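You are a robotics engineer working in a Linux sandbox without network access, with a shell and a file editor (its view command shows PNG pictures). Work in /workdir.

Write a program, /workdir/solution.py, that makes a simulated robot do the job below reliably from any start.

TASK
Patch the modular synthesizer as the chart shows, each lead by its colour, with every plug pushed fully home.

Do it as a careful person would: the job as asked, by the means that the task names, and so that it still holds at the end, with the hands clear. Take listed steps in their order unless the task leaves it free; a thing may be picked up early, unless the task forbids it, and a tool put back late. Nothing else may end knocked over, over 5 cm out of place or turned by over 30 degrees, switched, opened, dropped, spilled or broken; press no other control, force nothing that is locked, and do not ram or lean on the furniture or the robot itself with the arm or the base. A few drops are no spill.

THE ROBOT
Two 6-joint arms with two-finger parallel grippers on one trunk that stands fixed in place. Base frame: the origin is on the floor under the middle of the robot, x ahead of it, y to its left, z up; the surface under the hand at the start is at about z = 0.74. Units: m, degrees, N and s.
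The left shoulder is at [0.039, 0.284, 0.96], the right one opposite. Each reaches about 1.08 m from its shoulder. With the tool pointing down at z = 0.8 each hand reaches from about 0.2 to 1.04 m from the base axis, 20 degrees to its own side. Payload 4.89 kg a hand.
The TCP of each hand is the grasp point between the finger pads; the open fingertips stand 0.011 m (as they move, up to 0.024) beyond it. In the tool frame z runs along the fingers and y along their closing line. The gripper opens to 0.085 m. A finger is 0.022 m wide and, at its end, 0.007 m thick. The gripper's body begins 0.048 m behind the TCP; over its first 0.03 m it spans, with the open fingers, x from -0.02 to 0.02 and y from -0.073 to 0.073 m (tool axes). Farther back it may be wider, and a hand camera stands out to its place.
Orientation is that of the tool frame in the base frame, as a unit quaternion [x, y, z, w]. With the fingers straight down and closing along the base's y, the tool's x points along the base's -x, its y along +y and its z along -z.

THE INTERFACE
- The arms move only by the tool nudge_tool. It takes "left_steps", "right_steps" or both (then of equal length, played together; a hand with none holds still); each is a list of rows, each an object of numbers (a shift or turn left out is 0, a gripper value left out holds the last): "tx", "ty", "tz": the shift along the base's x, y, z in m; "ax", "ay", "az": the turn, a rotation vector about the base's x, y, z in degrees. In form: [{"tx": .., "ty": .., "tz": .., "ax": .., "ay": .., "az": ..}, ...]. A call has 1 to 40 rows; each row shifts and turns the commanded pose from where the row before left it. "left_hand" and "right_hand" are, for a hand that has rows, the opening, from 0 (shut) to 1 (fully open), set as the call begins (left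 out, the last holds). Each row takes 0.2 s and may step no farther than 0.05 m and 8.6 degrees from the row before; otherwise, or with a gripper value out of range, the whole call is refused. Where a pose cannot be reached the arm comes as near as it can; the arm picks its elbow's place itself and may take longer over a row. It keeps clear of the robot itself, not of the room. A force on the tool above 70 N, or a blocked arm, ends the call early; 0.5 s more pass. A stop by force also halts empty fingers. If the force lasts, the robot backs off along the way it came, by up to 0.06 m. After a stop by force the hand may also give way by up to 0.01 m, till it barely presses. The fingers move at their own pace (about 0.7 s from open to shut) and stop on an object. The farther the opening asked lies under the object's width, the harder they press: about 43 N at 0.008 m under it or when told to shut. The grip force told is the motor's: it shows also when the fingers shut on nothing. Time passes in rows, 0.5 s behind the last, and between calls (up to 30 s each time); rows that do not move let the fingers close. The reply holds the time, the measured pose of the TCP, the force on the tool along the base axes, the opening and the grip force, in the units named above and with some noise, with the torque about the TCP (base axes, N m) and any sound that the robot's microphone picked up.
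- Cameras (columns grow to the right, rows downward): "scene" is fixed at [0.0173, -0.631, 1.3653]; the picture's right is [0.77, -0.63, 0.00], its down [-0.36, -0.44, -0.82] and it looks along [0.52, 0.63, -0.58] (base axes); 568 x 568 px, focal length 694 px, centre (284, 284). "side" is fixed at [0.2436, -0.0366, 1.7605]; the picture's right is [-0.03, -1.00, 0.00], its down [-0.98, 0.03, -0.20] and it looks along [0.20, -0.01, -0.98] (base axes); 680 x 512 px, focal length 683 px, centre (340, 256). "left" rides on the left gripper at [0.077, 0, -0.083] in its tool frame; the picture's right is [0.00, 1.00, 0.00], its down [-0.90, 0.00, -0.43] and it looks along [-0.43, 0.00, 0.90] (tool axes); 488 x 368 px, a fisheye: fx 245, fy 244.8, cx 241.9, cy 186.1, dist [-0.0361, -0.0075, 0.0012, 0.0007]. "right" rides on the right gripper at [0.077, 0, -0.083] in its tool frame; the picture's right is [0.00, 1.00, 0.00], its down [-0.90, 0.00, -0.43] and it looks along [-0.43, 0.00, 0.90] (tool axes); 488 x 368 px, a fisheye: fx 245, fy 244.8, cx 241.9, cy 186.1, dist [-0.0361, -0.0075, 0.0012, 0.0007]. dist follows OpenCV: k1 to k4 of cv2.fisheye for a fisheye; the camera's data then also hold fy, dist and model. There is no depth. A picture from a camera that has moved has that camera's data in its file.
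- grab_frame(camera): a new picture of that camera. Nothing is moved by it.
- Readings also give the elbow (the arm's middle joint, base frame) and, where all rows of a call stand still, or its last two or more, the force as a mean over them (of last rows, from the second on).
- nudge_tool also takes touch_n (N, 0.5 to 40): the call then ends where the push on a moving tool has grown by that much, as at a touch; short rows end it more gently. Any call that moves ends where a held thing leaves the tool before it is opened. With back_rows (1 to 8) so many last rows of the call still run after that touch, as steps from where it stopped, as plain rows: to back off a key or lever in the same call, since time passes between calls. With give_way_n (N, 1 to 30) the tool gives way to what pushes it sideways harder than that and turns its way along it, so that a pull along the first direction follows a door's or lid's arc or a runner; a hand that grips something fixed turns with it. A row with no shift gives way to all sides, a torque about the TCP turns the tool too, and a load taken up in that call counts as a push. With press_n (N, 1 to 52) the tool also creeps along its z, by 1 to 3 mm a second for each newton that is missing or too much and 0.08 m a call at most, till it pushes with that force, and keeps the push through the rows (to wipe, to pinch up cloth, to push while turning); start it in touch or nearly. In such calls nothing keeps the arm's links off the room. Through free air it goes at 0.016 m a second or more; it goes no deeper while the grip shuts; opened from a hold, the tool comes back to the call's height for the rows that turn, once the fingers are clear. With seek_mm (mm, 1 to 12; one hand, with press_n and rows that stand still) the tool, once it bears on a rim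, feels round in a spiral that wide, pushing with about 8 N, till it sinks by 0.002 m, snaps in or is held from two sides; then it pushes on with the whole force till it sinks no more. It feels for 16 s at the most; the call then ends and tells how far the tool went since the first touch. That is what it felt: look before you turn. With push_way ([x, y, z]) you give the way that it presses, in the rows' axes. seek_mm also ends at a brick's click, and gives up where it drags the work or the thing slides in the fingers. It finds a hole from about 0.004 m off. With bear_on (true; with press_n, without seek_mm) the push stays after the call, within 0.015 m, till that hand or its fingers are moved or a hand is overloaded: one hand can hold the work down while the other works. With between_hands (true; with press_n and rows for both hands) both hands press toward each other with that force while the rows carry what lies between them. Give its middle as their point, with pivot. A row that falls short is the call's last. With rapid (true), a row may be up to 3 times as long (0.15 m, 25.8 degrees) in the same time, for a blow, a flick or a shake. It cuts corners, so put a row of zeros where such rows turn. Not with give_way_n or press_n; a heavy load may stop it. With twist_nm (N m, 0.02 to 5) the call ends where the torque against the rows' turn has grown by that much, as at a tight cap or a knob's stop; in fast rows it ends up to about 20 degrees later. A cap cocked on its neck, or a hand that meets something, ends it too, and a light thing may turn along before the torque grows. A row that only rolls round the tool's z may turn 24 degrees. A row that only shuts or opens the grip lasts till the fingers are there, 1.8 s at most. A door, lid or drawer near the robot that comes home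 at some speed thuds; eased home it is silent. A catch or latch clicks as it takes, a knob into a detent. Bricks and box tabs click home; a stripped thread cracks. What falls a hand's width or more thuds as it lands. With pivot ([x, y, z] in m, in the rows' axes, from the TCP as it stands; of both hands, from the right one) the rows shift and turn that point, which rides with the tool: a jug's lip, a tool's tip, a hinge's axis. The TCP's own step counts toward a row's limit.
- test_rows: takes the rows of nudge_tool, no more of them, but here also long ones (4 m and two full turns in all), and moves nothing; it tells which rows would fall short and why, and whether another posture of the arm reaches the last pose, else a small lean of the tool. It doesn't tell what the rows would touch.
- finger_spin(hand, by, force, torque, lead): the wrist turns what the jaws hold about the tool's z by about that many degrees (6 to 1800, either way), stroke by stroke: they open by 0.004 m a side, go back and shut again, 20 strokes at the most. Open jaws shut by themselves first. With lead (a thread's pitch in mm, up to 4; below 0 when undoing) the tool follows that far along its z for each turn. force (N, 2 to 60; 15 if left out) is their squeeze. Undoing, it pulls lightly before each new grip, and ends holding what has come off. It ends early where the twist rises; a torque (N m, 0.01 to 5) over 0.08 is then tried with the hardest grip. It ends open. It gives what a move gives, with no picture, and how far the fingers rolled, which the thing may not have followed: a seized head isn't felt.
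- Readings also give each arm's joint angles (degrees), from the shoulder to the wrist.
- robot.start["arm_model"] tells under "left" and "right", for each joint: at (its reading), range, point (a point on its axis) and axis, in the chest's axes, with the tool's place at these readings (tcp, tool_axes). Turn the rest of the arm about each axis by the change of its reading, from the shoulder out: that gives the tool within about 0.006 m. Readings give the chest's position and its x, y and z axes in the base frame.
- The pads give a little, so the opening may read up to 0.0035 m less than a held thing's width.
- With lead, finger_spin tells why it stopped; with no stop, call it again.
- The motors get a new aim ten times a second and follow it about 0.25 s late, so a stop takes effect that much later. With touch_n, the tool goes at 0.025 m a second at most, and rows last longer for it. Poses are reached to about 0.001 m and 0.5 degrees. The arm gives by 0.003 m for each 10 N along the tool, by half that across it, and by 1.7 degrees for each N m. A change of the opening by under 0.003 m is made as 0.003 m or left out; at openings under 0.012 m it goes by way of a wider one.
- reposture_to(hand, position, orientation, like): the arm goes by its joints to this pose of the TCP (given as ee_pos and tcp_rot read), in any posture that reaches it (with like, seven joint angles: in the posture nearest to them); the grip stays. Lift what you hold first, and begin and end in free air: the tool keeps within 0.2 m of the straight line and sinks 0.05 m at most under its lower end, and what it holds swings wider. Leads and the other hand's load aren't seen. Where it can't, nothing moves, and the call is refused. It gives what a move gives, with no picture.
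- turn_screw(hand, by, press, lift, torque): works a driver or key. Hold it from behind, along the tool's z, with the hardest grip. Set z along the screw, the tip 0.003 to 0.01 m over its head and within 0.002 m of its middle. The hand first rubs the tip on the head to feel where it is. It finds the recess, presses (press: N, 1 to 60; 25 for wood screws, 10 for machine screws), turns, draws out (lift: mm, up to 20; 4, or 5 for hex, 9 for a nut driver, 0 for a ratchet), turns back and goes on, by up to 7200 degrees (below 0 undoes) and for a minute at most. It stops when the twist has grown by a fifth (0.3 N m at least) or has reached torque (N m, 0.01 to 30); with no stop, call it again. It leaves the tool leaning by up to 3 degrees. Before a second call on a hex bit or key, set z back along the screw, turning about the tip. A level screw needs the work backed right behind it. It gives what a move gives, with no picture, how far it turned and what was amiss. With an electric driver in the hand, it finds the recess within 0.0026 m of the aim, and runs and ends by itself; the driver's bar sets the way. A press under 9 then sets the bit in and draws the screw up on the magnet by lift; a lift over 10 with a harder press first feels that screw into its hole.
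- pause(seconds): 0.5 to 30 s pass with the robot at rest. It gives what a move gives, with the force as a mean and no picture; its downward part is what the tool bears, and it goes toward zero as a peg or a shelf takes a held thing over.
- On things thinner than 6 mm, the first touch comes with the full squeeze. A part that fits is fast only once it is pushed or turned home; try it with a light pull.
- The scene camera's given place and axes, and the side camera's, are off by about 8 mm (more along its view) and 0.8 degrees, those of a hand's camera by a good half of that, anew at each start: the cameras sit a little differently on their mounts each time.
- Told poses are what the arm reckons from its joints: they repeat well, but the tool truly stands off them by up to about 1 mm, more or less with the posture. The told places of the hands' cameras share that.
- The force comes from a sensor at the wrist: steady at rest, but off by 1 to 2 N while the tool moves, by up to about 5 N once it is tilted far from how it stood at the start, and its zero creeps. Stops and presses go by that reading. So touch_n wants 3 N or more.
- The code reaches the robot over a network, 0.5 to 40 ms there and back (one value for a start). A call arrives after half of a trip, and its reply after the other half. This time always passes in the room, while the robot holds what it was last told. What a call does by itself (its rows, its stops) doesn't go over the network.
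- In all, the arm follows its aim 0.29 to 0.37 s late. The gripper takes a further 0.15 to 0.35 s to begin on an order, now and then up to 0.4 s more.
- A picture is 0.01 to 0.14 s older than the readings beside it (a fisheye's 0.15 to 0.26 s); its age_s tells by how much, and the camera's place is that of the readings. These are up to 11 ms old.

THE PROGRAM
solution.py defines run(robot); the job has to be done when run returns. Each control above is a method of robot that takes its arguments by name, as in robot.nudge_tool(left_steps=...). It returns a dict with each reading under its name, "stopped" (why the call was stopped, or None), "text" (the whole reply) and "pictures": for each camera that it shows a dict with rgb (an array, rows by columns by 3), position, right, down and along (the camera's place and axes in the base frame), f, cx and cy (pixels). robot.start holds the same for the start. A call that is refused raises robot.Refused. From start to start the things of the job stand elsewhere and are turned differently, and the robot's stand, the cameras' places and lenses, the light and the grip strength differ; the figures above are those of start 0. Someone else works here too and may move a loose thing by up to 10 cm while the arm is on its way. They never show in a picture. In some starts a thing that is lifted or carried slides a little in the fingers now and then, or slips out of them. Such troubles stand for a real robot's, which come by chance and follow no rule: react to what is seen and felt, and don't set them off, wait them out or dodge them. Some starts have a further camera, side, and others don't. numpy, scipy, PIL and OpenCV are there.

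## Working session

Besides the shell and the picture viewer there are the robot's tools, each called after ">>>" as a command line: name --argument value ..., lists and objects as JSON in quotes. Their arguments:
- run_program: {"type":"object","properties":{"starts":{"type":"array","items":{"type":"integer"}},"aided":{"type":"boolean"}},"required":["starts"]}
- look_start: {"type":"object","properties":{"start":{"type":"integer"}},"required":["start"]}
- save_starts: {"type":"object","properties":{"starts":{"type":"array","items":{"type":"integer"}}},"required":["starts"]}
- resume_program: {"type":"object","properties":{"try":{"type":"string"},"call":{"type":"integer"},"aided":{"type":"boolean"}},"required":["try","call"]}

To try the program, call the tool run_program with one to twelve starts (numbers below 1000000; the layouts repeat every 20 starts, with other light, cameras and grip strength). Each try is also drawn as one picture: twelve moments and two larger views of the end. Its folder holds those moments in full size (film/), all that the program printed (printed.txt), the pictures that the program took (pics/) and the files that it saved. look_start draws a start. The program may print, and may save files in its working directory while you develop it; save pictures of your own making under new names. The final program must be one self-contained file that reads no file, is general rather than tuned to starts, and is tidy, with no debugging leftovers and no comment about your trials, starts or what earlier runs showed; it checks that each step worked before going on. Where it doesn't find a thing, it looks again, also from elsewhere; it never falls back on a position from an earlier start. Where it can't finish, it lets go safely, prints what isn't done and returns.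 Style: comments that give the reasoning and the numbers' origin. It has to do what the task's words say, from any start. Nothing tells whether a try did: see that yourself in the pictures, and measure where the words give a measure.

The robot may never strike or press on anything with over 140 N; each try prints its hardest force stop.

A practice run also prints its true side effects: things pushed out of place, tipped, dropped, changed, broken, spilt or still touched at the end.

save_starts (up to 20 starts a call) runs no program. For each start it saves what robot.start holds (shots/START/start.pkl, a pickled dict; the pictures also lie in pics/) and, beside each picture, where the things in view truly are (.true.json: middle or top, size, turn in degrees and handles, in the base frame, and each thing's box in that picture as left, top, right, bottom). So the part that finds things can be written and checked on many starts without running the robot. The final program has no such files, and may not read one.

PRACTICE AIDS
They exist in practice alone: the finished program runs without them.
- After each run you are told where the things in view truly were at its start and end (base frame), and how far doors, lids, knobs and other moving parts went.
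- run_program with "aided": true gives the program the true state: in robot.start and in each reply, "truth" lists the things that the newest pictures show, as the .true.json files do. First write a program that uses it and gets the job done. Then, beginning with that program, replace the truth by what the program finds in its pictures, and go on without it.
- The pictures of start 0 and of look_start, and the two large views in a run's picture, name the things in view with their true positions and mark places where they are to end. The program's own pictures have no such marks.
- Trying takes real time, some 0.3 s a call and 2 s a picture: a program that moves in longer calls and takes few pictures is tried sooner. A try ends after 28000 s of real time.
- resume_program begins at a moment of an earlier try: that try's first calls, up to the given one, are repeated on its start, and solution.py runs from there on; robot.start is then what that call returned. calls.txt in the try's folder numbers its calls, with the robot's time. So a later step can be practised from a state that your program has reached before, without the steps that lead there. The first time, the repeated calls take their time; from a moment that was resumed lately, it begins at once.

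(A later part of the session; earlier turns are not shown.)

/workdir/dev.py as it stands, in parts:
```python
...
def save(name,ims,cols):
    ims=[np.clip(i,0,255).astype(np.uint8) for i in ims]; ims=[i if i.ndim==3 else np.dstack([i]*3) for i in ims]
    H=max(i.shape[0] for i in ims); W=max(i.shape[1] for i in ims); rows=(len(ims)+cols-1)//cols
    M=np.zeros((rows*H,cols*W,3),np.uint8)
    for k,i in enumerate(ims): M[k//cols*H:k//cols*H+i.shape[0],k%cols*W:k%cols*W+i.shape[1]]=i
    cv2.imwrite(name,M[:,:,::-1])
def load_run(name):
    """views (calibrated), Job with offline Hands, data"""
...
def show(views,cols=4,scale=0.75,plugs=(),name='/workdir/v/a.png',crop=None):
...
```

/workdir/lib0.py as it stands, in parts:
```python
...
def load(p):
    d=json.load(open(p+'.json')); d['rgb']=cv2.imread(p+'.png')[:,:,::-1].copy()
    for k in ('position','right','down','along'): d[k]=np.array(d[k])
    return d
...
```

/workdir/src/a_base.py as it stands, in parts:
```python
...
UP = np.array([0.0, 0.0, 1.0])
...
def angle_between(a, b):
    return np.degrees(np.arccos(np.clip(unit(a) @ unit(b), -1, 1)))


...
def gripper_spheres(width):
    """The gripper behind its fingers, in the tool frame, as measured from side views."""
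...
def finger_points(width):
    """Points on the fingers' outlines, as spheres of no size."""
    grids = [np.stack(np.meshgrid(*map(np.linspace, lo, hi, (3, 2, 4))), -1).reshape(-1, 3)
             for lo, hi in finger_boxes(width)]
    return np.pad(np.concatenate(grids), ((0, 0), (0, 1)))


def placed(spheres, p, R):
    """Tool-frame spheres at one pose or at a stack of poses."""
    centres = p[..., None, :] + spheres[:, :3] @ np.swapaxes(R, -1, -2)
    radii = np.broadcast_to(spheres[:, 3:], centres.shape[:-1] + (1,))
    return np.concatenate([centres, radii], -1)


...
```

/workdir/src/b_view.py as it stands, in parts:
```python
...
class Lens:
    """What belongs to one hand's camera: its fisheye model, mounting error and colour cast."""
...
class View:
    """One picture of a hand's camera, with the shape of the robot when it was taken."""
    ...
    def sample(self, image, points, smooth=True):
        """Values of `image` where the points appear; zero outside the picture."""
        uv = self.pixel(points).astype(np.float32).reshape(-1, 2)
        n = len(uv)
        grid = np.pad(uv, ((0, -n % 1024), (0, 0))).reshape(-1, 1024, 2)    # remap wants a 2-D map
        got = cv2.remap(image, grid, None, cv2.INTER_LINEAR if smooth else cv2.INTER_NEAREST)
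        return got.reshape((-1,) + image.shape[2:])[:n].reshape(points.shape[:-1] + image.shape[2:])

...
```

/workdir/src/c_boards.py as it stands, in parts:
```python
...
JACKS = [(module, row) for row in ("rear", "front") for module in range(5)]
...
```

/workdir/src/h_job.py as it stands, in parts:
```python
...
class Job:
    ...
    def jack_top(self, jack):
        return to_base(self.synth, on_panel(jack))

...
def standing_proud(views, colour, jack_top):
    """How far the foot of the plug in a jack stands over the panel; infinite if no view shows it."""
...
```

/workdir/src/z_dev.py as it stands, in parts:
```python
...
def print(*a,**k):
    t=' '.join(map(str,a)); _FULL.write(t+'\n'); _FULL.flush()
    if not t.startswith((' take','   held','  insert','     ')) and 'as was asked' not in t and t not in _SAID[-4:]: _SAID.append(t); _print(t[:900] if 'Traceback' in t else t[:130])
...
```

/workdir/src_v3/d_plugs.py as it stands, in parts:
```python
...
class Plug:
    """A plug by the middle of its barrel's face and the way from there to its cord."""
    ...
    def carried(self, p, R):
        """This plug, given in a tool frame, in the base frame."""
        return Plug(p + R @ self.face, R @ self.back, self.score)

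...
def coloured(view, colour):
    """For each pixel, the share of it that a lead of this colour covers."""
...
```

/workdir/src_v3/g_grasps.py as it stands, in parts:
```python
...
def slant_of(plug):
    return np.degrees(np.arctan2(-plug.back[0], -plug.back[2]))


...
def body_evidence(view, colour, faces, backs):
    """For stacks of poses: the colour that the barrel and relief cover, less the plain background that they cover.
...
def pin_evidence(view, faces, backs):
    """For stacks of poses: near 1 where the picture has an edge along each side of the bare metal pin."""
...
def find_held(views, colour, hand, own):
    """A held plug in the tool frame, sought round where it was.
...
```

View /workdir/v/a.png

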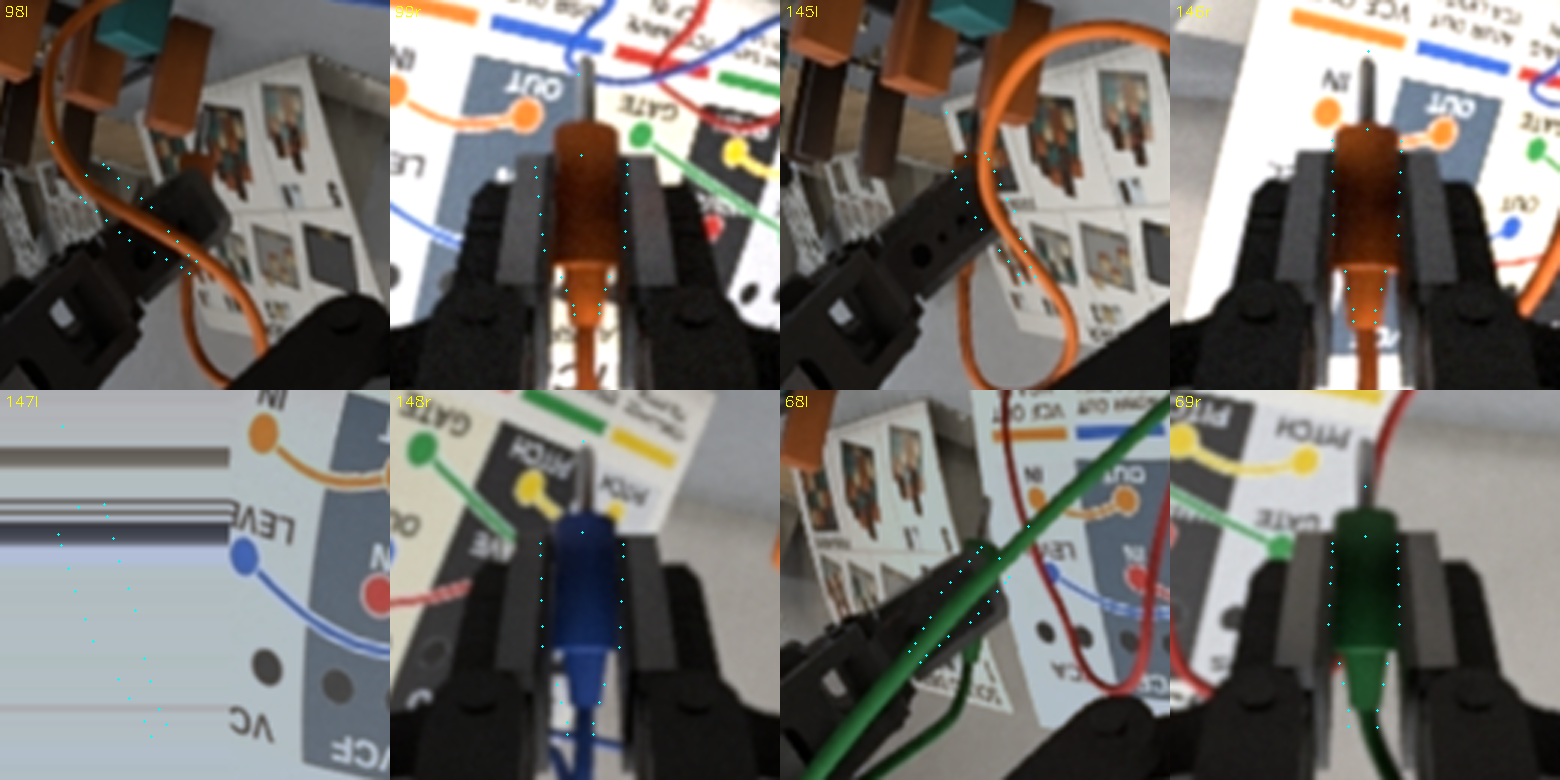

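```bash
cd /workdir && cat tr.py; python3 tr.py 034_start18 right 946 968; echo; python3 tr.py 034_start18 left 760 776; echo; python3 tr.py 034_start18 left 925 943
```

```text
"""tr.py RUN HAND A B: trace calls"""
import sys,pickle,numpy as np
np.set_printoptions(precision=4,suppress=True,linewidth=200)
d=pickle.load(open(f'/workdir/runs/{sys.argv[1]}/views.pkl','rb')); h=sys.argv[2]
cmd=np.array(d['start'][h+'_ee_pos'])
for n,c in enumerate(d['calls']):
    if not c or c[0]!='nudge_tool': continue
    k,kw,r=c; rows=kw.get(h+'_steps',[])
    dv=np.array([[x.get(a,0) for a in('tx','ty','tz')] for x in rows]).sum(0) if rows else np.zeros(3); cmd=cmd+dv
    if int(sys.argv[3])<=n<=int(sys.argv[4]):
        print(n,len(rows),{a:round(b,2) for a,b in kw.items() if 'steps' not in a},'d',(dv*1000).round(1),'pos',np.array(r[h+'_ee_pos']),'F',r[h+'_contact_force'],'w',r[h+'_width'],(r['stopped'] or '')[11:60],[l for l in r['text'].split('\n') if l.startswith('heard')] or '')
947 8 {} d [ -0.8  -0.3 -94.8] pos [ 0.3785 -0.0514  0.8509] F [0.0, 0.8, 4.3] w 0.012  
948 5 {} d [  0.1  -0.4 -12.3] pos [ 0.3787 -0.0516  0.8381] F [0.0, 0.9, 4.4] w 0.012  
949 6 {} d [ 0.  0. -7.] pos [ 0.3786 -0.0533  0.8317] F [-0.8, -3.1, 9.5] w 0.012  
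950 5 {} d [ 0.  0. -2.] pos [ 0.3786 -0.0529  0.831 ] F [-1.4, -3.3, 10.1] w 0.012  
951 5 {} d [ 0.  0. -2.] pos [ 0.3783 -0.0531  0.828 ] F [1.1, -2.3, 7.1] w 0.012  
952 5 {} d [ 0.  0. -2.] pos [ 0.3784 -0.0531  0.8271] F [-1.5, -3.1, 12.9] w 0.012  
953 5 {} d [ 0.  0. -2.] pos [ 0.3782 -0.0531  0.826 ] F [1.3, -2.2, 15.7] w 0.012  
954 5 {} d [ 0.  0. -2.] pos [ 0.3783 -0.053   0.8252] F [0.3, -2.5, 19.1] w 0.012  
955 5 {} d [ 0.  0. -2.] pos [ 0.3782 -0.053   0.8213] F [1.1, -0.6, 11.3] w 0.012  ['heard: snap']
956 5 {} d [ 0.  0. -2.] pos [ 0.3782 -0.053   0.8212] F [0.3, -1.9, 17.5] w 0.012  
957 5 {} d [ 0.  0. -2.] pos [ 0.3782 -0.053   0.821 ] F [0.4, -1.5, 23.0] w 0.012  
958 5 {} d [ 0.  0. -2.] pos [ 0.3785 -0.0528  0.8207] F [0.3, -2.1, 29.1] w 0.012  
959 7 {} d [0.  0.  9.6] pos [ 0.3788 -0.0516  0.8228] F [-0.1, -0.8, 2.9] w 0.012  
960 6 {'right_hand': 0.35} d [0. 0. 0.] pos [ 0.3788 -0.0513  0.8229] F [0.1, 0.7, 4.3] w 0.0297  
961 6 {} d [ -2.5 -44.3  40.4] pos [ 0.3755 -0.0959  0.8631] F [-0.3, 0.9, 3.9] w 0.0297  
963 0 {'left_hand': 1.0} d [0. 0. 0.] pos [ 0.3757 -0.0958  0.8631] F [0.0, 1.3, 4.1] w 0.0297  
965 16 {'right_hand': 1.0} d [  44.3 -504.2  216.9] pos [ 0.4199 -0.601   1.0798] F [0.1, -0.1, 0.3] w 0.0851  

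761 8 {} d [ -2.1   1.8 -96.6] pos [0.4047 0.2039 0.8483] F [-3.9, -5.2, 0.4] w 0.012  
762 5 {} d [ -0.1   0.2 -12.7] pos [0.4044 0.2042 0.8352] F [-4.0, -5.3, -0.3] w 0.012  
763 6 {} d [ 0.  0. -7.] pos [0.4041 0.2043 0.8289] F [-5.0, -4.5, 3.2] w 0.012  
764 5 {} d [ 0.  0. -2.] pos [0.404  0.2043 0.8278] F [-4.8, -4.8, 5.3] w 0.012  
765 5 {} d [ 0.  0. -2.] pos [0.404  0.2044 0.825 ] F [-4.6, -4.9, 3.8] w 0.012  
766 5 {} d [ 0.  0. -2.] pos [0.4039 0.2044 0.8243] F [-4.9, -4.4, 7.0] w 0.012  
767 5 {} d [ 0.  0. -2.] pos [0.4041 0.2044 0.8235] F [-5.7, -4.3, 11.1] w 0.012  
768 5 {} d [ 0.  0. -2.] pos [0.4043 0.2044 0.8198] F [-6.2, -4.0, 7.1] w 0.012  ['heard: snap']
769 5 {} d [ 0.  0. -2.] pos [0.4043 0.2045 0.8185] F [-5.8, -4.5, 9.8] w 0.012  
770 5 {} d [ 0.  0. -2.] pos [0.4043 0.2045 0.8184] F [-6.9, -4.2, 15.4] w 0.012  
771 5 {} d [ 0.  0. -2.] pos [0.4045 0.2043 0.8179] F [-8.2, -4.4, 23.2] w 0.012  
772 7 {} d [0. 0. 9.] pos [0.4045 0.2037 0.82  ] F [-4.4, -4.8, -7.6] w 0.012  
773 6 {'left_hand': 0.35} d [0. 0. 0.] pos [0.4045 0.2037 0.82  ] F [-4.4, -4.9, -0.6] w 0.0297  
774 7 {} d [-13.9  47.4  34. ] pos [0.3906 0.2514 0.8555] F [-3.3, -5.2, -1.0] w 0.0297  
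776 6 {} d [19.  22.6 88.2] pos [0.4091 0.2735 0.9438] F [-2.7, -3.1, -0.4] w 0.0297  

926 8 {} d [  0.6  -0.7 -94.3] pos [0.3736 0.0246 0.8512] F [-1.5, -2.5, -0.2] w 0.0115  
927 5 {} d [  0.1   0.4 -11.9] pos [0.3736 0.0246 0.8394] F [-1.5, -2.4, 0.1] w 0.0115  
928 6 {} d [ 0.  0. -7.] pos [0.3729 0.0251 0.8334] F [-3.2, -2.3, 2.8] w 0.0115  
929 5 {} d [ 0.  0. -2.] pos [0.3731 0.0251 0.8326] F [-4.1, -3.5, 4.4] w 0.0115  
930 5 {} d [ 0.  0. -2.] pos [0.3734 0.0249 0.8291] F [-4.7, -2.1, 1.4] w 0.0115  
931 5 {} d [ 0.  0. -2.] pos [0.373  0.0249 0.8282] F [-2.0, -3.1, 3.6] w 0.0115  
932 5 {} d [ 0.  0. -2.] pos [0.3729 0.0252 0.8275] F [-4.1, -3.9, 6.7] w 0.0115  
933 5 {} d [ 0.  0. -2.] pos [0.3728 0.0251 0.8267] F [-2.5, -2.9, 9.9] w 0.0115  
934 5 {} d [ 0.  0. -2.] pos [0.3733 0.025  0.8229] F [-4.5, -0.3, 6.4] w 0.0115  ['heard: snap']
935 5 {} d [ 0.  0. -2.] pos [0.3731 0.025  0.8219] F [-2.1, -1.8, 8.5] w 0.0115  
936 5 {} d [ 0.  0. -2.] pos [0.373  0.0251 0.8218] F [-2.2, -1.4, 12.5] w 0.0115  
937 5 {} d [ 0.  0. -2.] pos [0.373  0.025  0.8217] F [-1.9, -1.6, 18.0] w 0.0115  
938 5 {} d [ 0.  0. -2.] pos [0.3729 0.025  0.8212] F [-2.2, -1.6, 22.2] w 0.0115  
939 5 {} d [ 0.  0. -2.] pos [0.3729 0.0251 0.8201] F [-2.4, -1.3, 24.2] w 0.0115  
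940 7 {} d [0.  0.  9.2] pos [0.3734 0.0248 0.8205] F [-1.7, -2.6, 3.1] w 0.0115  
941 6 {'left_hand': 0.35} d [0. 0. 0.] pos [0.3735 0.0248 0.8198] F [-1.6, -2.5, -0.2] w 0.0297  
942 7 {} d [-39.5  21.6  39.6] pos [0.3339 0.0468 0.8589] F [-0.8, -3.6, 0.4] w 0.0297  
```

```bash
cd /workdir && cat > t12.py <<'E'
exec(open('dev.py').read())
vs,job=load_run('034_start12')
for k in range(70,90):
    print(k,vs[k].hand,vs[k].call,[(np.round(t['centre'],4),t['tilt']) for t in vs[k].truth if t['name']=='green plug'])
c=[0.331,0.016,0.96]
show(vs[70:88],6,1.5,crop=(c,170))
E
python3 t12.py
```

```text
70 right 387 [(array([0.367, 0.021, 1.201]), 4), (array([0.33 , 0.001, 0.985]), 36)]
71 right 391 [(array([0.367, 0.022, 1.201]), 4), (array([0.329, 0.016, 0.98 ]), 37)]
72 right 394 [(array([0.367, 0.022, 1.201]), 4), (array([0.274, 0.136, 0.997]), 56)]
73 right 402 [(array([0.367, 0.022, 1.201]), 4), (array([0.339, 0.   , 0.968]), 37)]
74 right 406 [(array([0.367, 0.022, 1.201]), 4), (array([0.334, 0.012, 0.967]), 39)]
75 right 409 [(array([0.367, 0.022, 1.201]), 4), (array([0.285, 0.036, 0.967]), 45)]
76 right 417 [(array([0.367, 0.022, 1.201]), 4), (array([0.336, 0.006, 0.964]), 40)]
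77 right 421 [(array([0.367, 0.022, 1.201]), 4), (array([0.334, 0.011, 0.963]), 39)]
78 right 424 [(array([0.367, 0.022, 1.201]), 4), (array([0.284, 0.037, 0.956]), 43)]
79 right 432 [(array([0.367, 0.022, 1.201]), 4), (array([0.338, 0.   , 0.961]), 38)]
80 right 436 [(array([0.367, 0.022, 1.201]), 4), (array([0.335, 0.01 , 0.96 ]), 39)]
81 right 439 [(array([0.367, 0.022, 1.201]), 4), (array([0.282, 0.043, 0.96 ]), 43)]
82 right 447 [(array([0.367, 0.022, 1.202]), 4), (array([0.336, 0.002, 0.961]), 39)]
83 right 451 [(array([0.367, 0.022, 1.202]), 4), (array([0.335, 0.01 , 0.96 ]), 39)]
84 right 454 [(array([0.367, 0.022, 1.202]), 4), (array([0.283, 0.042, 0.96 ]), 43)]
85 right 462 [(array([0.367, 0.022, 1.201]), 4), (array([0.342, 0.003, 0.96 ]), 38)]
86 right 466 [(array([0.367, 0.022, 1.201]), 4), (array([0.338, 0.011, 0.958]), 39)]
87 right 469 [(array([0.367, 0.022, 1.201]), 4), (array([0.289, 0.043, 0.953]), 43)]
88 left 480 [(array([0.363, 0.025, 0.746]), 90), (array([0.293, 0.012, 0.746]), 90)]
89 right 481 [(array([0.363, 0.025, 0.746]), 90), (array([0.293, 0.012, 0.746]), 90)]
```

View /workdir/v/a.png

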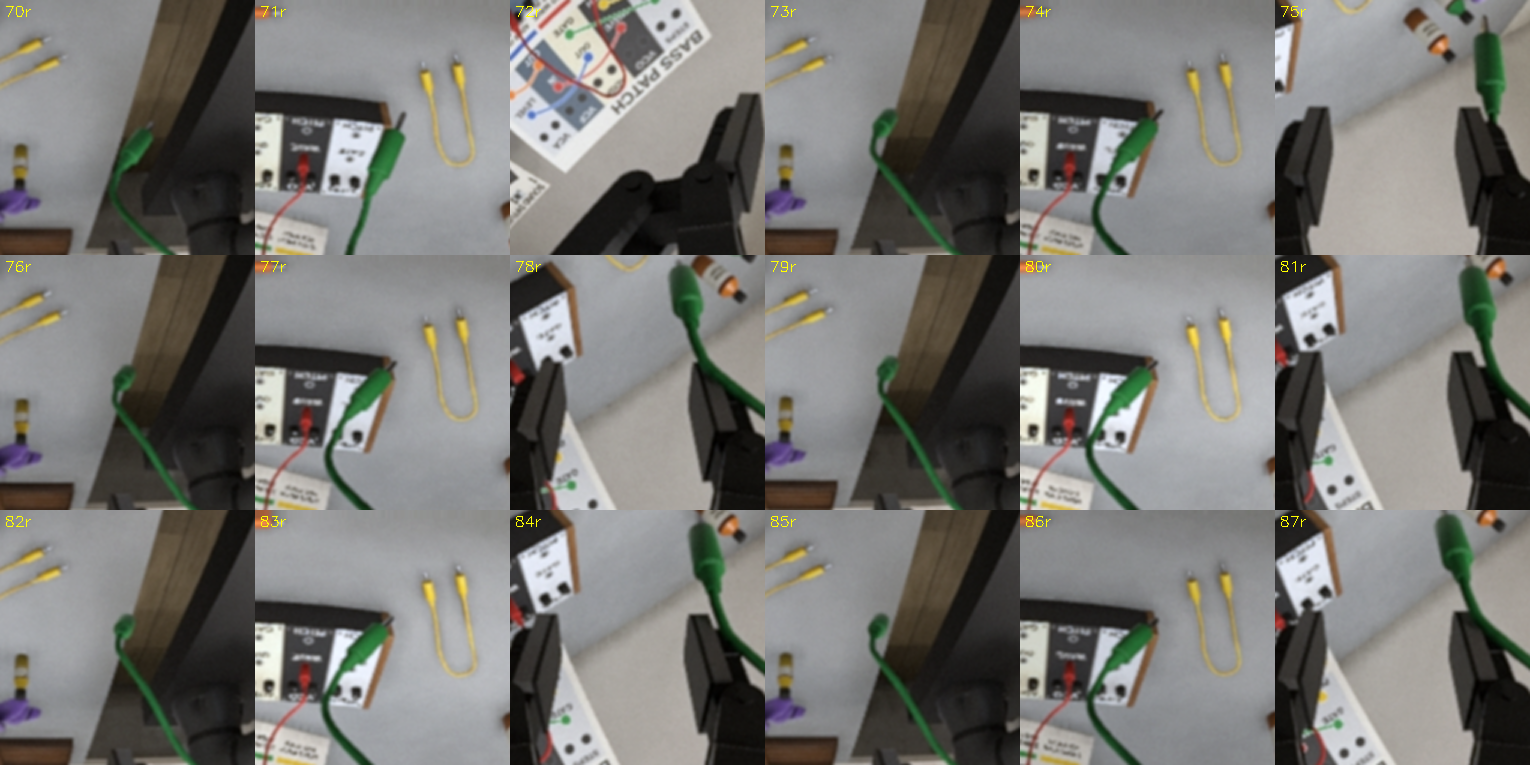

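```bash
cd /workdir && cat > t12.py <<'E'
exec(open('dev.py').read())
import matplotlib; matplotlib.use('Agg'); import matplotlib.pyplot as plt
vs,job=load_run('034_start12')
views=vs[76:78]
P=np.stack(np.meshgrid(np.arange(0.2,0.5,0.003),np.arange(-0.15,0.15,0.003),np.arange(0.92,1.3,0.003)),-1).reshape(-1,3).astype(np.float32)
ok=np.all([v.sample(coloured(v,'green'),P)>0.4 for v in views],0)
C=P[ok]; print(len(C))
fig,ax=plt.subplots(1,3,figsize=(15,5))
for a,(i,j) in zip(ax,((0,1),(0,2),(1,2))):
    a.plot(C[:,i],C[:,j],'g.',ms=2)
    for k,col in ((77,'b'),(78,'r')):
        p,R,w=vs[k].grippers['right']; S=np.concatenate([placed(gripper_spheres(w),p,R),placed(finger_points(w),p,R)])
        for s in S: a.add_patch(plt.Circle((s[i],s[j]),max(s[3],0.001),fill=False,color=col,lw=0.4))
    p,R,w=vs[77].grippers['left']; S=placed(gripper_spheres(w),p,R)
    for s in S: a.add_patch(plt.Circle((s[i],s[j]),s[3],fill=False,color='k',lw=0.4))
    a.set_aspect('equal'); a.set_xlabel('xyz'[i]); a.set_ylabel('xyz'[j])
plt.tight_layout(); plt.savefig('v/a.png',dpi=80)
E
python3 t12.py
```

```text
Traceback (most recent call last):
  File "/workdir/t12.py", line 2, in <module>
    import matplotlib; matplotlib.use('Agg'); import matplotlib.pyplot as plt
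    ^^^^^^^^^^^^^^^^^
ModuleNotFoundError: No module named 'matplotlib'
```

View /workdir/v/a.png

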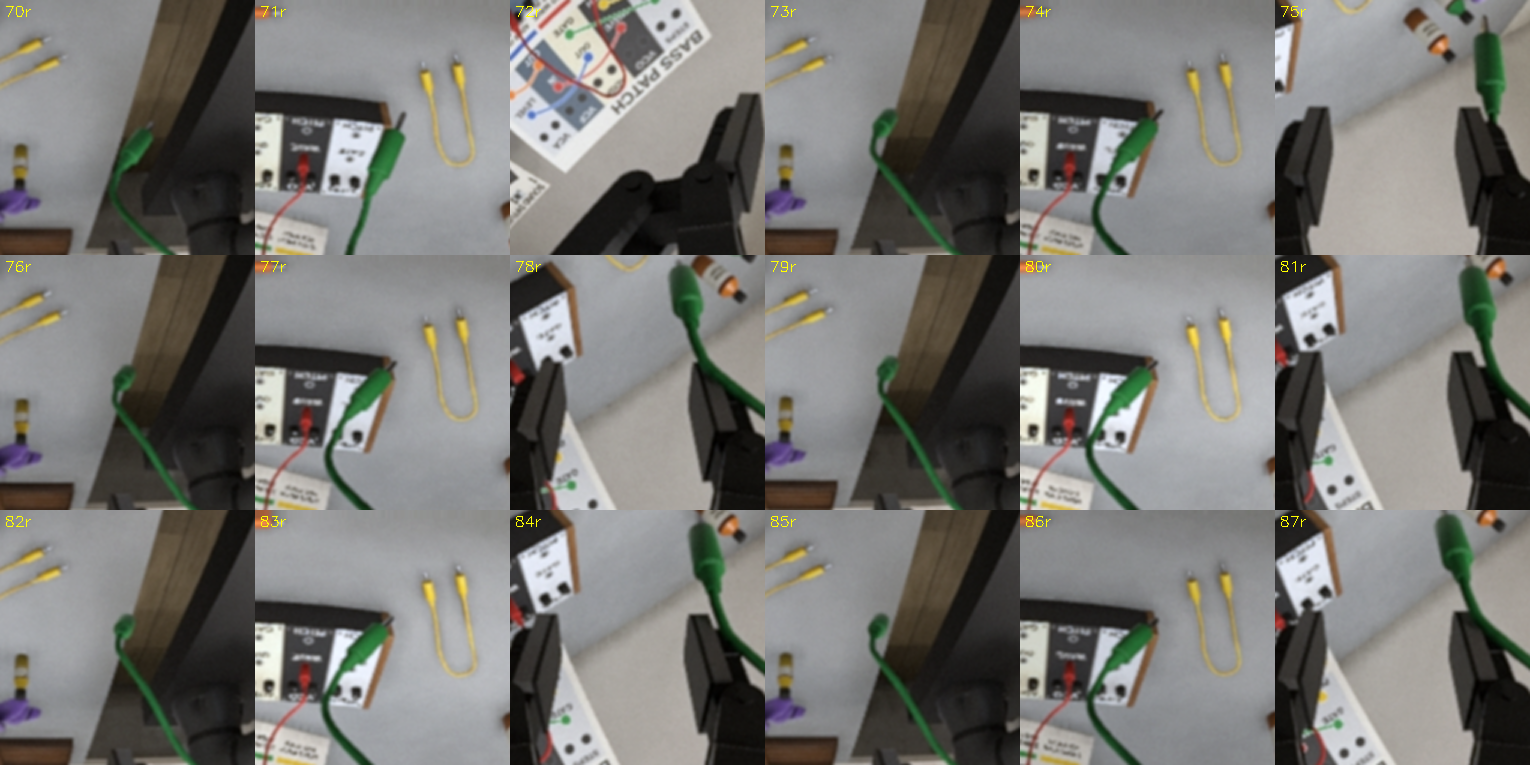

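```bash
cd /workdir && cat >> dev.py <<'E'
def plot3(layers,centre,half=0.25,px=420,name='/workdir/v/a.png'):
    """layers: [(spheres (n,4), rgb)]; three orthographic views"""
    ims=[]; k=px/(2*half)
    for i,j in ((0,1),(0,2),(1,2)):
        im=np.full((px,px,3),255,np.uint8)
        for S,col in layers:
            for s in S: cv2.circle(im,(int((s[i]-centre[i]+half)*k),int((half-s[j]+centre[j])*k)),max(int(s[3]*k),1),col,1)
        cv2.putText(im,'xyz'[i]+'-'+'xyz'[j],(4,16),0,0.5,(0,0,0),1); ims.append(im)
    save(name,ims,3)
def hand_spheres(view,hand):
    p,R,w=view.grippers[hand]; return np.concatenate([placed(gripper_spheres(w),p,R),placed(finger_points(w),p,R)])
E
cat > t12.py <<'E'
exec(open('dev.py').read())
vs,job=load_run('034_start12')
views=vs[76:78]
P=np.stack(np.meshgrid(np.arange(0.2,0.5,0.003),np.arange(-0.15,0.15,0.003),np.arange(0.92,1.3,0.003)),-1).reshape(-1,3).astype(np.float32)
ok=np.all([v.sample(coloured(v,'green'),P)>0.4 for v in views],0)
C=P[ok]; print(len(C))
plot3([(np.pad(C,((0,0),(0,1))),(0,160,0)),(hand_spheres(vs[77],'right'),(0,0,255)),(hand_spheres(vs[78],'right'),(255,0,0)),(hand_spheres(vs[78],'left'),(0,0,0))],(0.33,0,1.1),0.3)
E
python3 t12.py
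```

```text
309
```

View /workdir/v/a.png

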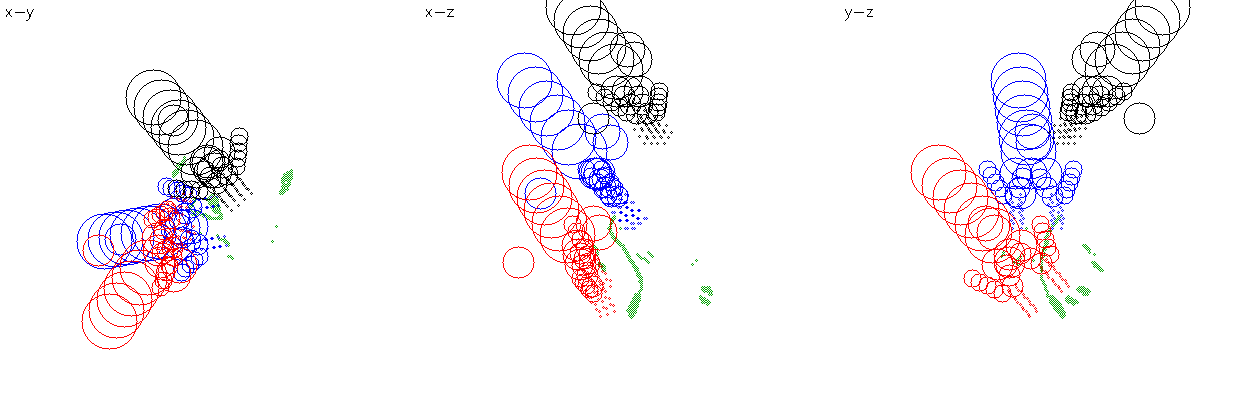

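```bash
cd /workdir && cat > t12.py <<'E'
exec(open('dev.py').read())
vs,job=load_run('034_start18')
for k in range(110,124):
    print(k,vs[k].hand,vs[k].call,[(np.round(t['centre'],4),t['tilt']) for t in vs[k].truth if t['name']=='yellow plug'],vs[k].grippers['right'][0].round(3))
show(vs[110:122],4,0.7)
E
python3 t12.py
```

```text
110 right 681 [(array([0.362, 0.017, 1.2  ]), 10), (array([ 0.372, -0.035,  0.947]), 6)] [ 0.382 -0.075  1.097]
111 right 685 [(array([0.362, 0.017, 1.2  ]), 10), (array([ 0.331, -0.001,  0.949]), 7)] [ 0.316 -0.019  1.097]
112 right 689 [(array([0.362, 0.017, 1.2  ]), 10), (array([ 0.364, -0.024,  0.943]), 7)] [ 0.312 -0.092  1.062]
113 right 693 [(array([0.362, 0.017, 1.2  ]), 10), (array([ 0.364, -0.024,  0.943]), 7)] [ 0.426 -0.13   1.031]
114 right 709 [(array([0.362, 0.017, 1.2  ]), 10), (array([ 0.364, -0.024,  0.943]), 7)] [0.274 0.011 1.062]
115 right 717 [(array([0.362, 0.017, 1.2  ]), 10), (array([ 0.364, -0.024,  0.943]), 7)] [ 0.382 -0.076  1.096]
116 right 721 [(array([0.362, 0.017, 1.2  ]), 10), (array([ 0.333, -0.001,  0.944]), 7)] [ 0.317 -0.019  1.097]
117 right 724 [(array([0.362, 0.016, 1.2  ]), 10), (array([ 0.359, -0.019,  0.942]), 8)] [ 0.32  -0.035  0.921]
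118 right 732 [(array([0.362, 0.016, 1.2  ]), 10), (array([ 0.364, -0.022,  0.942]), 8)] [ 0.383 -0.075  1.097]
119 right 736 [(array([0.362, 0.016, 1.2  ]), 10), (array([ 0.333, -0.002,  0.944]), 7)] [ 0.316 -0.02   1.098]
120 right 739 [(array([0.362, 0.016, 1.2  ]), 10), (array([ 0.358, -0.019,  0.942]), 8)] [ 0.319 -0.036  0.922]
121 right 747 [(array([0.362, 0.016, 1.2  ]), 10), (array([ 0.363, -0.022,  0.942]), 7)] [ 0.382 -0.076  1.096]
122 right 751 [(array([0.362, 0.016, 1.2  ]), 10), (array([ 0.364, -0.022,  0.942]), 8)] [ 0.316 -0.019  1.097]
123 right 754 [(array([0.362, 0.016, 1.2  ]), 10), (array([ 0.364, -0.022,  0.942]), 8)] [ 0.312 -0.053  0.955]
```

View /workdir/v/a.png

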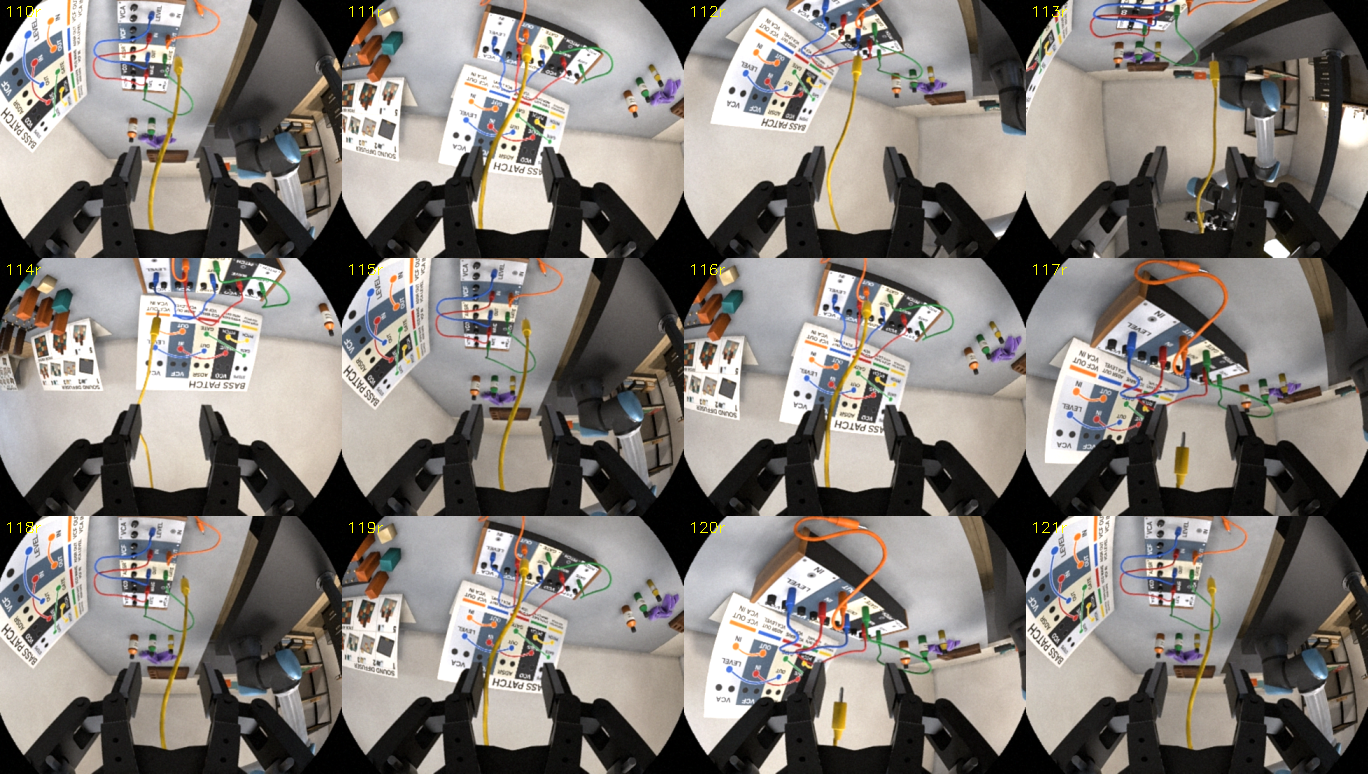

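```bash
cd /workdir && cat > t12.py <<'E'
exec(open('dev.py').read())
vs,job=load_run('034_start12')
views=vs[213:219]
print([v.call for v in vs[211:221]])
job.seated={j:1 for j in JACKS}
top=job.jack_top((1,'rear'))
print([round(1000*standing_proud([v],'red',top),1) for v in views])
show(views,6,4,crop=(top+0.01*UP,64),plugs=[Plug(top,UP)])
E
python3 t12.py
```

```text
[1188, 1189, 1194, 1197, 1200, 1205, 1208, 1211, 1218, 1219]
[np.float64(1.5), inf, inf, inf, np.float64(14.3), inf]
```

View /workdir/v/a.png

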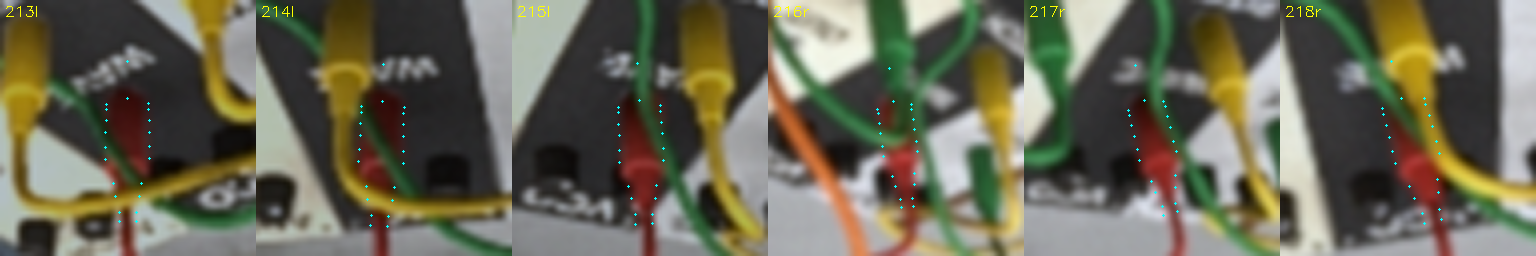

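```bash
cd /workdir && cp -r src src_v4
cat > t13a.py <<'E'
exec(open('dev.py').read())
import re
cases=[]
for run in sorted(os.listdir('runs')):
    if not os.path.exists(f'runs/{run}/log.txt') or not os.path.exists(f'runs/{run}/views.pkl') or int(run[:3])<20: continue
    d=pickle.load(open(f'runs/{run}/views.pkl','rb')); colour=None; n=0
    for l in open(f'runs/{run}/log.txt'):
        m=re.match(r' take c\d+ v\d+ (\w+)',l)
        if m: colour=m[1]
        m=re.match(r' +held v(\d+) (\w)',l)
        if m and colour and 'err' in l:
            k=int(m[1]); cases.append(dict(run=run,k=k,hand={'l':'left','r':'right'}[m[2]],colour=colour,log=d['log'][k:k+2],lenses=d['lenses'])); n+=1
    print(run,n,end='; ')
pickle.dump(cases,open('held.pkl','wb')); print(len(cases))
E
python3 t13a.py
cat > t13.py <<'E'
exec(open('dev.py').read())
import sys
cases=pickle.load(open('held.pkl','rb'))
def views_of(c):
    out=[]
    for e in c['log']:
        pic=dict(e['picture']); pic['rgb']=cv2.imdecode(pic['rgb'],1); L=Lens(pic); L.mount,L.gain=c['lenses'][e['hand']]
        v=View(e['hand'],pic,L,e['grippers'],e['links']); v.truth=e['truth']; v.held={h:Plug(*x) for h,x in e['held'].items()}; v.index=c['k']; out.append(v)
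    return out
def one(c):
    views=views_of(c); hand=c['hand']; own=views[0].held[hand]; p,R=views[0].grippers[hand][:2]
    r=find_held(views,c['colour'],hand,own); q=r.carried(p,R)
    T=[t for v in views for t in v.truth if t['name']==c['colour']+' plug']
    mid=q.face+0.0105*q.back; t=min(T,key=lambda t:np.linalg.norm(p-t['centre']))
    pe=[pin_evidence(v,q.face[None],q.back[None])[0] for v in sorted(views,key=lambda v:v.hand!=hand)]
    be=[body_evidence(v,c['colour'],q.face[None],q.back[None])[0] for v in sorted(views,key=lambda v:v.hand!=hand)]
    return np.r_[((mid-t['centre'])@R)*1000,angle_between(q.back,UP)-t['tilt'],slant_of(r),slant_of(own),1000*np.linalg.norm(r.middle-own.middle),pe,be]
if __name__=='__main__':
    import multiprocessing as mp
    t=time.time(); E=np.array(mp.Pool(2).map(one,cases)); np.save('heldE.npy',E)
    bad=(np.linalg.norm(E[:,:3],axis=1)>3)|(np.abs(E[:,3])>8)
    print('n',len(E),'bad',bad.sum(),'mean',E[~bad,:4].mean(0).round(2),'std',E[~bad,:4].std(0).round(2),'%.0fs'%(time.time()-t))
    print('pct 0/2/10/50 pin own, pin other, body own, body other'); print(np.percentile(E[~bad,7:],[0,2,10,50],axis=0).round(2))
    print('change: slant',np.percentile(np.abs(E[~bad,4]-E[~bad,5]),[50,90,99,100]).round(1),'mid',np.percentile(E[~bad,6],[50,90,99,100]).round(1))
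    for k in np.flatnonzero(bad): print(k,cases[k]['run'],cases[k]['k'],cases[k]['hand'],E[k].round(2))
E
python3 t13.py
```

```text
021_start0 0; 022_start1 0; 022_start2 0; 022_start3 0; 022_start4 0; 022_start5 0; 023_start1 0; 024_start1 0; 025_start1 0; 026_start3 0; 027_start3 0; 028_start3 16; 028_start6 40; 030_start10 38; 030_start14 18; 030_start4 17; 030_start6 16; 031_start6 0; 032_start4 0; 033_start3 0; 034_start12 18; 034_start13 23; 034_start18 24; 034_start3 17; 034_start6 19; 034_start8 19; 265
n 265 bad 10 mean [ 0.42 -0.03 -0.39  0.26] std [0.55 0.53 0.64 1.05] 130s
pct 0/2/10/50 pin own, pin other, body own, body other
[[-0.01  0.05  0.56 -0.02]
 [ 0.09  0.17  0.69  0.03]
 [ 0.21  0.28  0.73  0.08]
 [ 0.49  0.5   0.82  0.21]]
change: slant [ 1.3  4.4 19.9 37.5] mid [1.  2.7 4.5 7.5]
36 028_start6 140 right [-5.86 -0.28 11.47  7.28 53.74 45.   13.96  0.21 -0.06  0.85  0.87]
39 028_start6 146 right [-3.68  0.25  5.59 15.65 63.05 45.   13.59  0.24  0.22  0.78  0.82]
52 028_start6 208 right [-5.78  0.13 12.92  6.87 52.16 45.   16.01  0.59  0.02  0.85  0.91]
55 028_start6 229 right [  -0.81    0.37   15.5  -166.75   41.99   45.     12.69    0.3     0.04    0.75    0.93]
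148 034_start12 59 right [  17.94   -0.13   -5.1  -130.7    94.56   45.     20.57    0.56    0.17    0.69    0.35]
152 034_start12 68 right [-0.33 -0.43 -0.15 35.46 13.06 49.3   0.33  0.15  0.61  0.64  0.54]
159 034_start12 147 right [ 12.37  -1.11 -21.86  40.72  87.69  45.    24.7    0.35   0.     0.65   0.  ]
200 034_start18 98 right [ 12.69  -0.46 -23.92  60.9  107.45  45.57  25.47   0.11   0.4    0.62   0.37]
206 034_start18 145 right [-0.76  0.15  3.69 36.05 81.96 45.    3.23  0.7   0.62  0.79  0.43]
253 034_start8 67 right [  15.53   -0.51   -8.13 -120.1   105.3    45.     20.06    0.57    0.07    0.67    0.12]
```

```bash
cd /workdir && cat > t14.py <<'E'
__name__='x'; exec(open('t13.py').read())
ims=[]
for k in map(int,sys.argv[1:]):
    c=cases[k]; views=views_of(c); hand=c['hand']; own=views[0].held[hand]; p,R=views[0].grippers[hand][:2]
    r=find_held(views,c['colour'],hand,own)
    for v in views: v.index=k
    show(views,2,2.2,plugs=[r.carried(p,R)],crop=(own.carried(p,R).middle,120),name='/workdir/v/t.png')
    ims.append(cv2.imread('/workdir/v/t.png')[:,:,::-1])
save('/workdir/v/a.png',ims,3)
E
python3 t14.py 36 39 52 55 148 253; grep -n -B3 -A3 "v67 r" runs/034_start8/log.txt | cut -c1-150
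```

```text
24- take c332 v63 green right [ 0.467 -0.239  0.746] 0.69 err [17.5 -7.6  0. ] tilt 90/90 cost -0.90 slant 45 skew 0
25-     up c358 [ 0.44 -0.23  1.16] [-0.3  0.  -1.3]
26- take c370 v66 green left [0.433 0.005 0.864] 0.88 err [ 0.3 -0.6  5.6] tilt 4/5 cost -1.26 slant 45 skew 0
27:   held v67 r [10.8  0.1  1.9] slant 105 lat -0 s 0.46 err [-16.3  -6.1  -4.8] tilt 59/179
28-   held v67 l [13.3 -0.5 30.7] slant 42 lat 0 s 0.51 err [-2.4  0.7  0.4] tilt 4/3
29- take c398 v71 green right [ 0.449 -0.031  0.94 ] 0.98 err [-0.1 -0.   0.5] tilt 31/30 cost -1.26 slant 45 skew 0
30-   held v72 l [14.  -0.6 30.2] slant 51 lat 0 s 0.50 err [-1.1  0.1 -0.2] tilt 9/9
```

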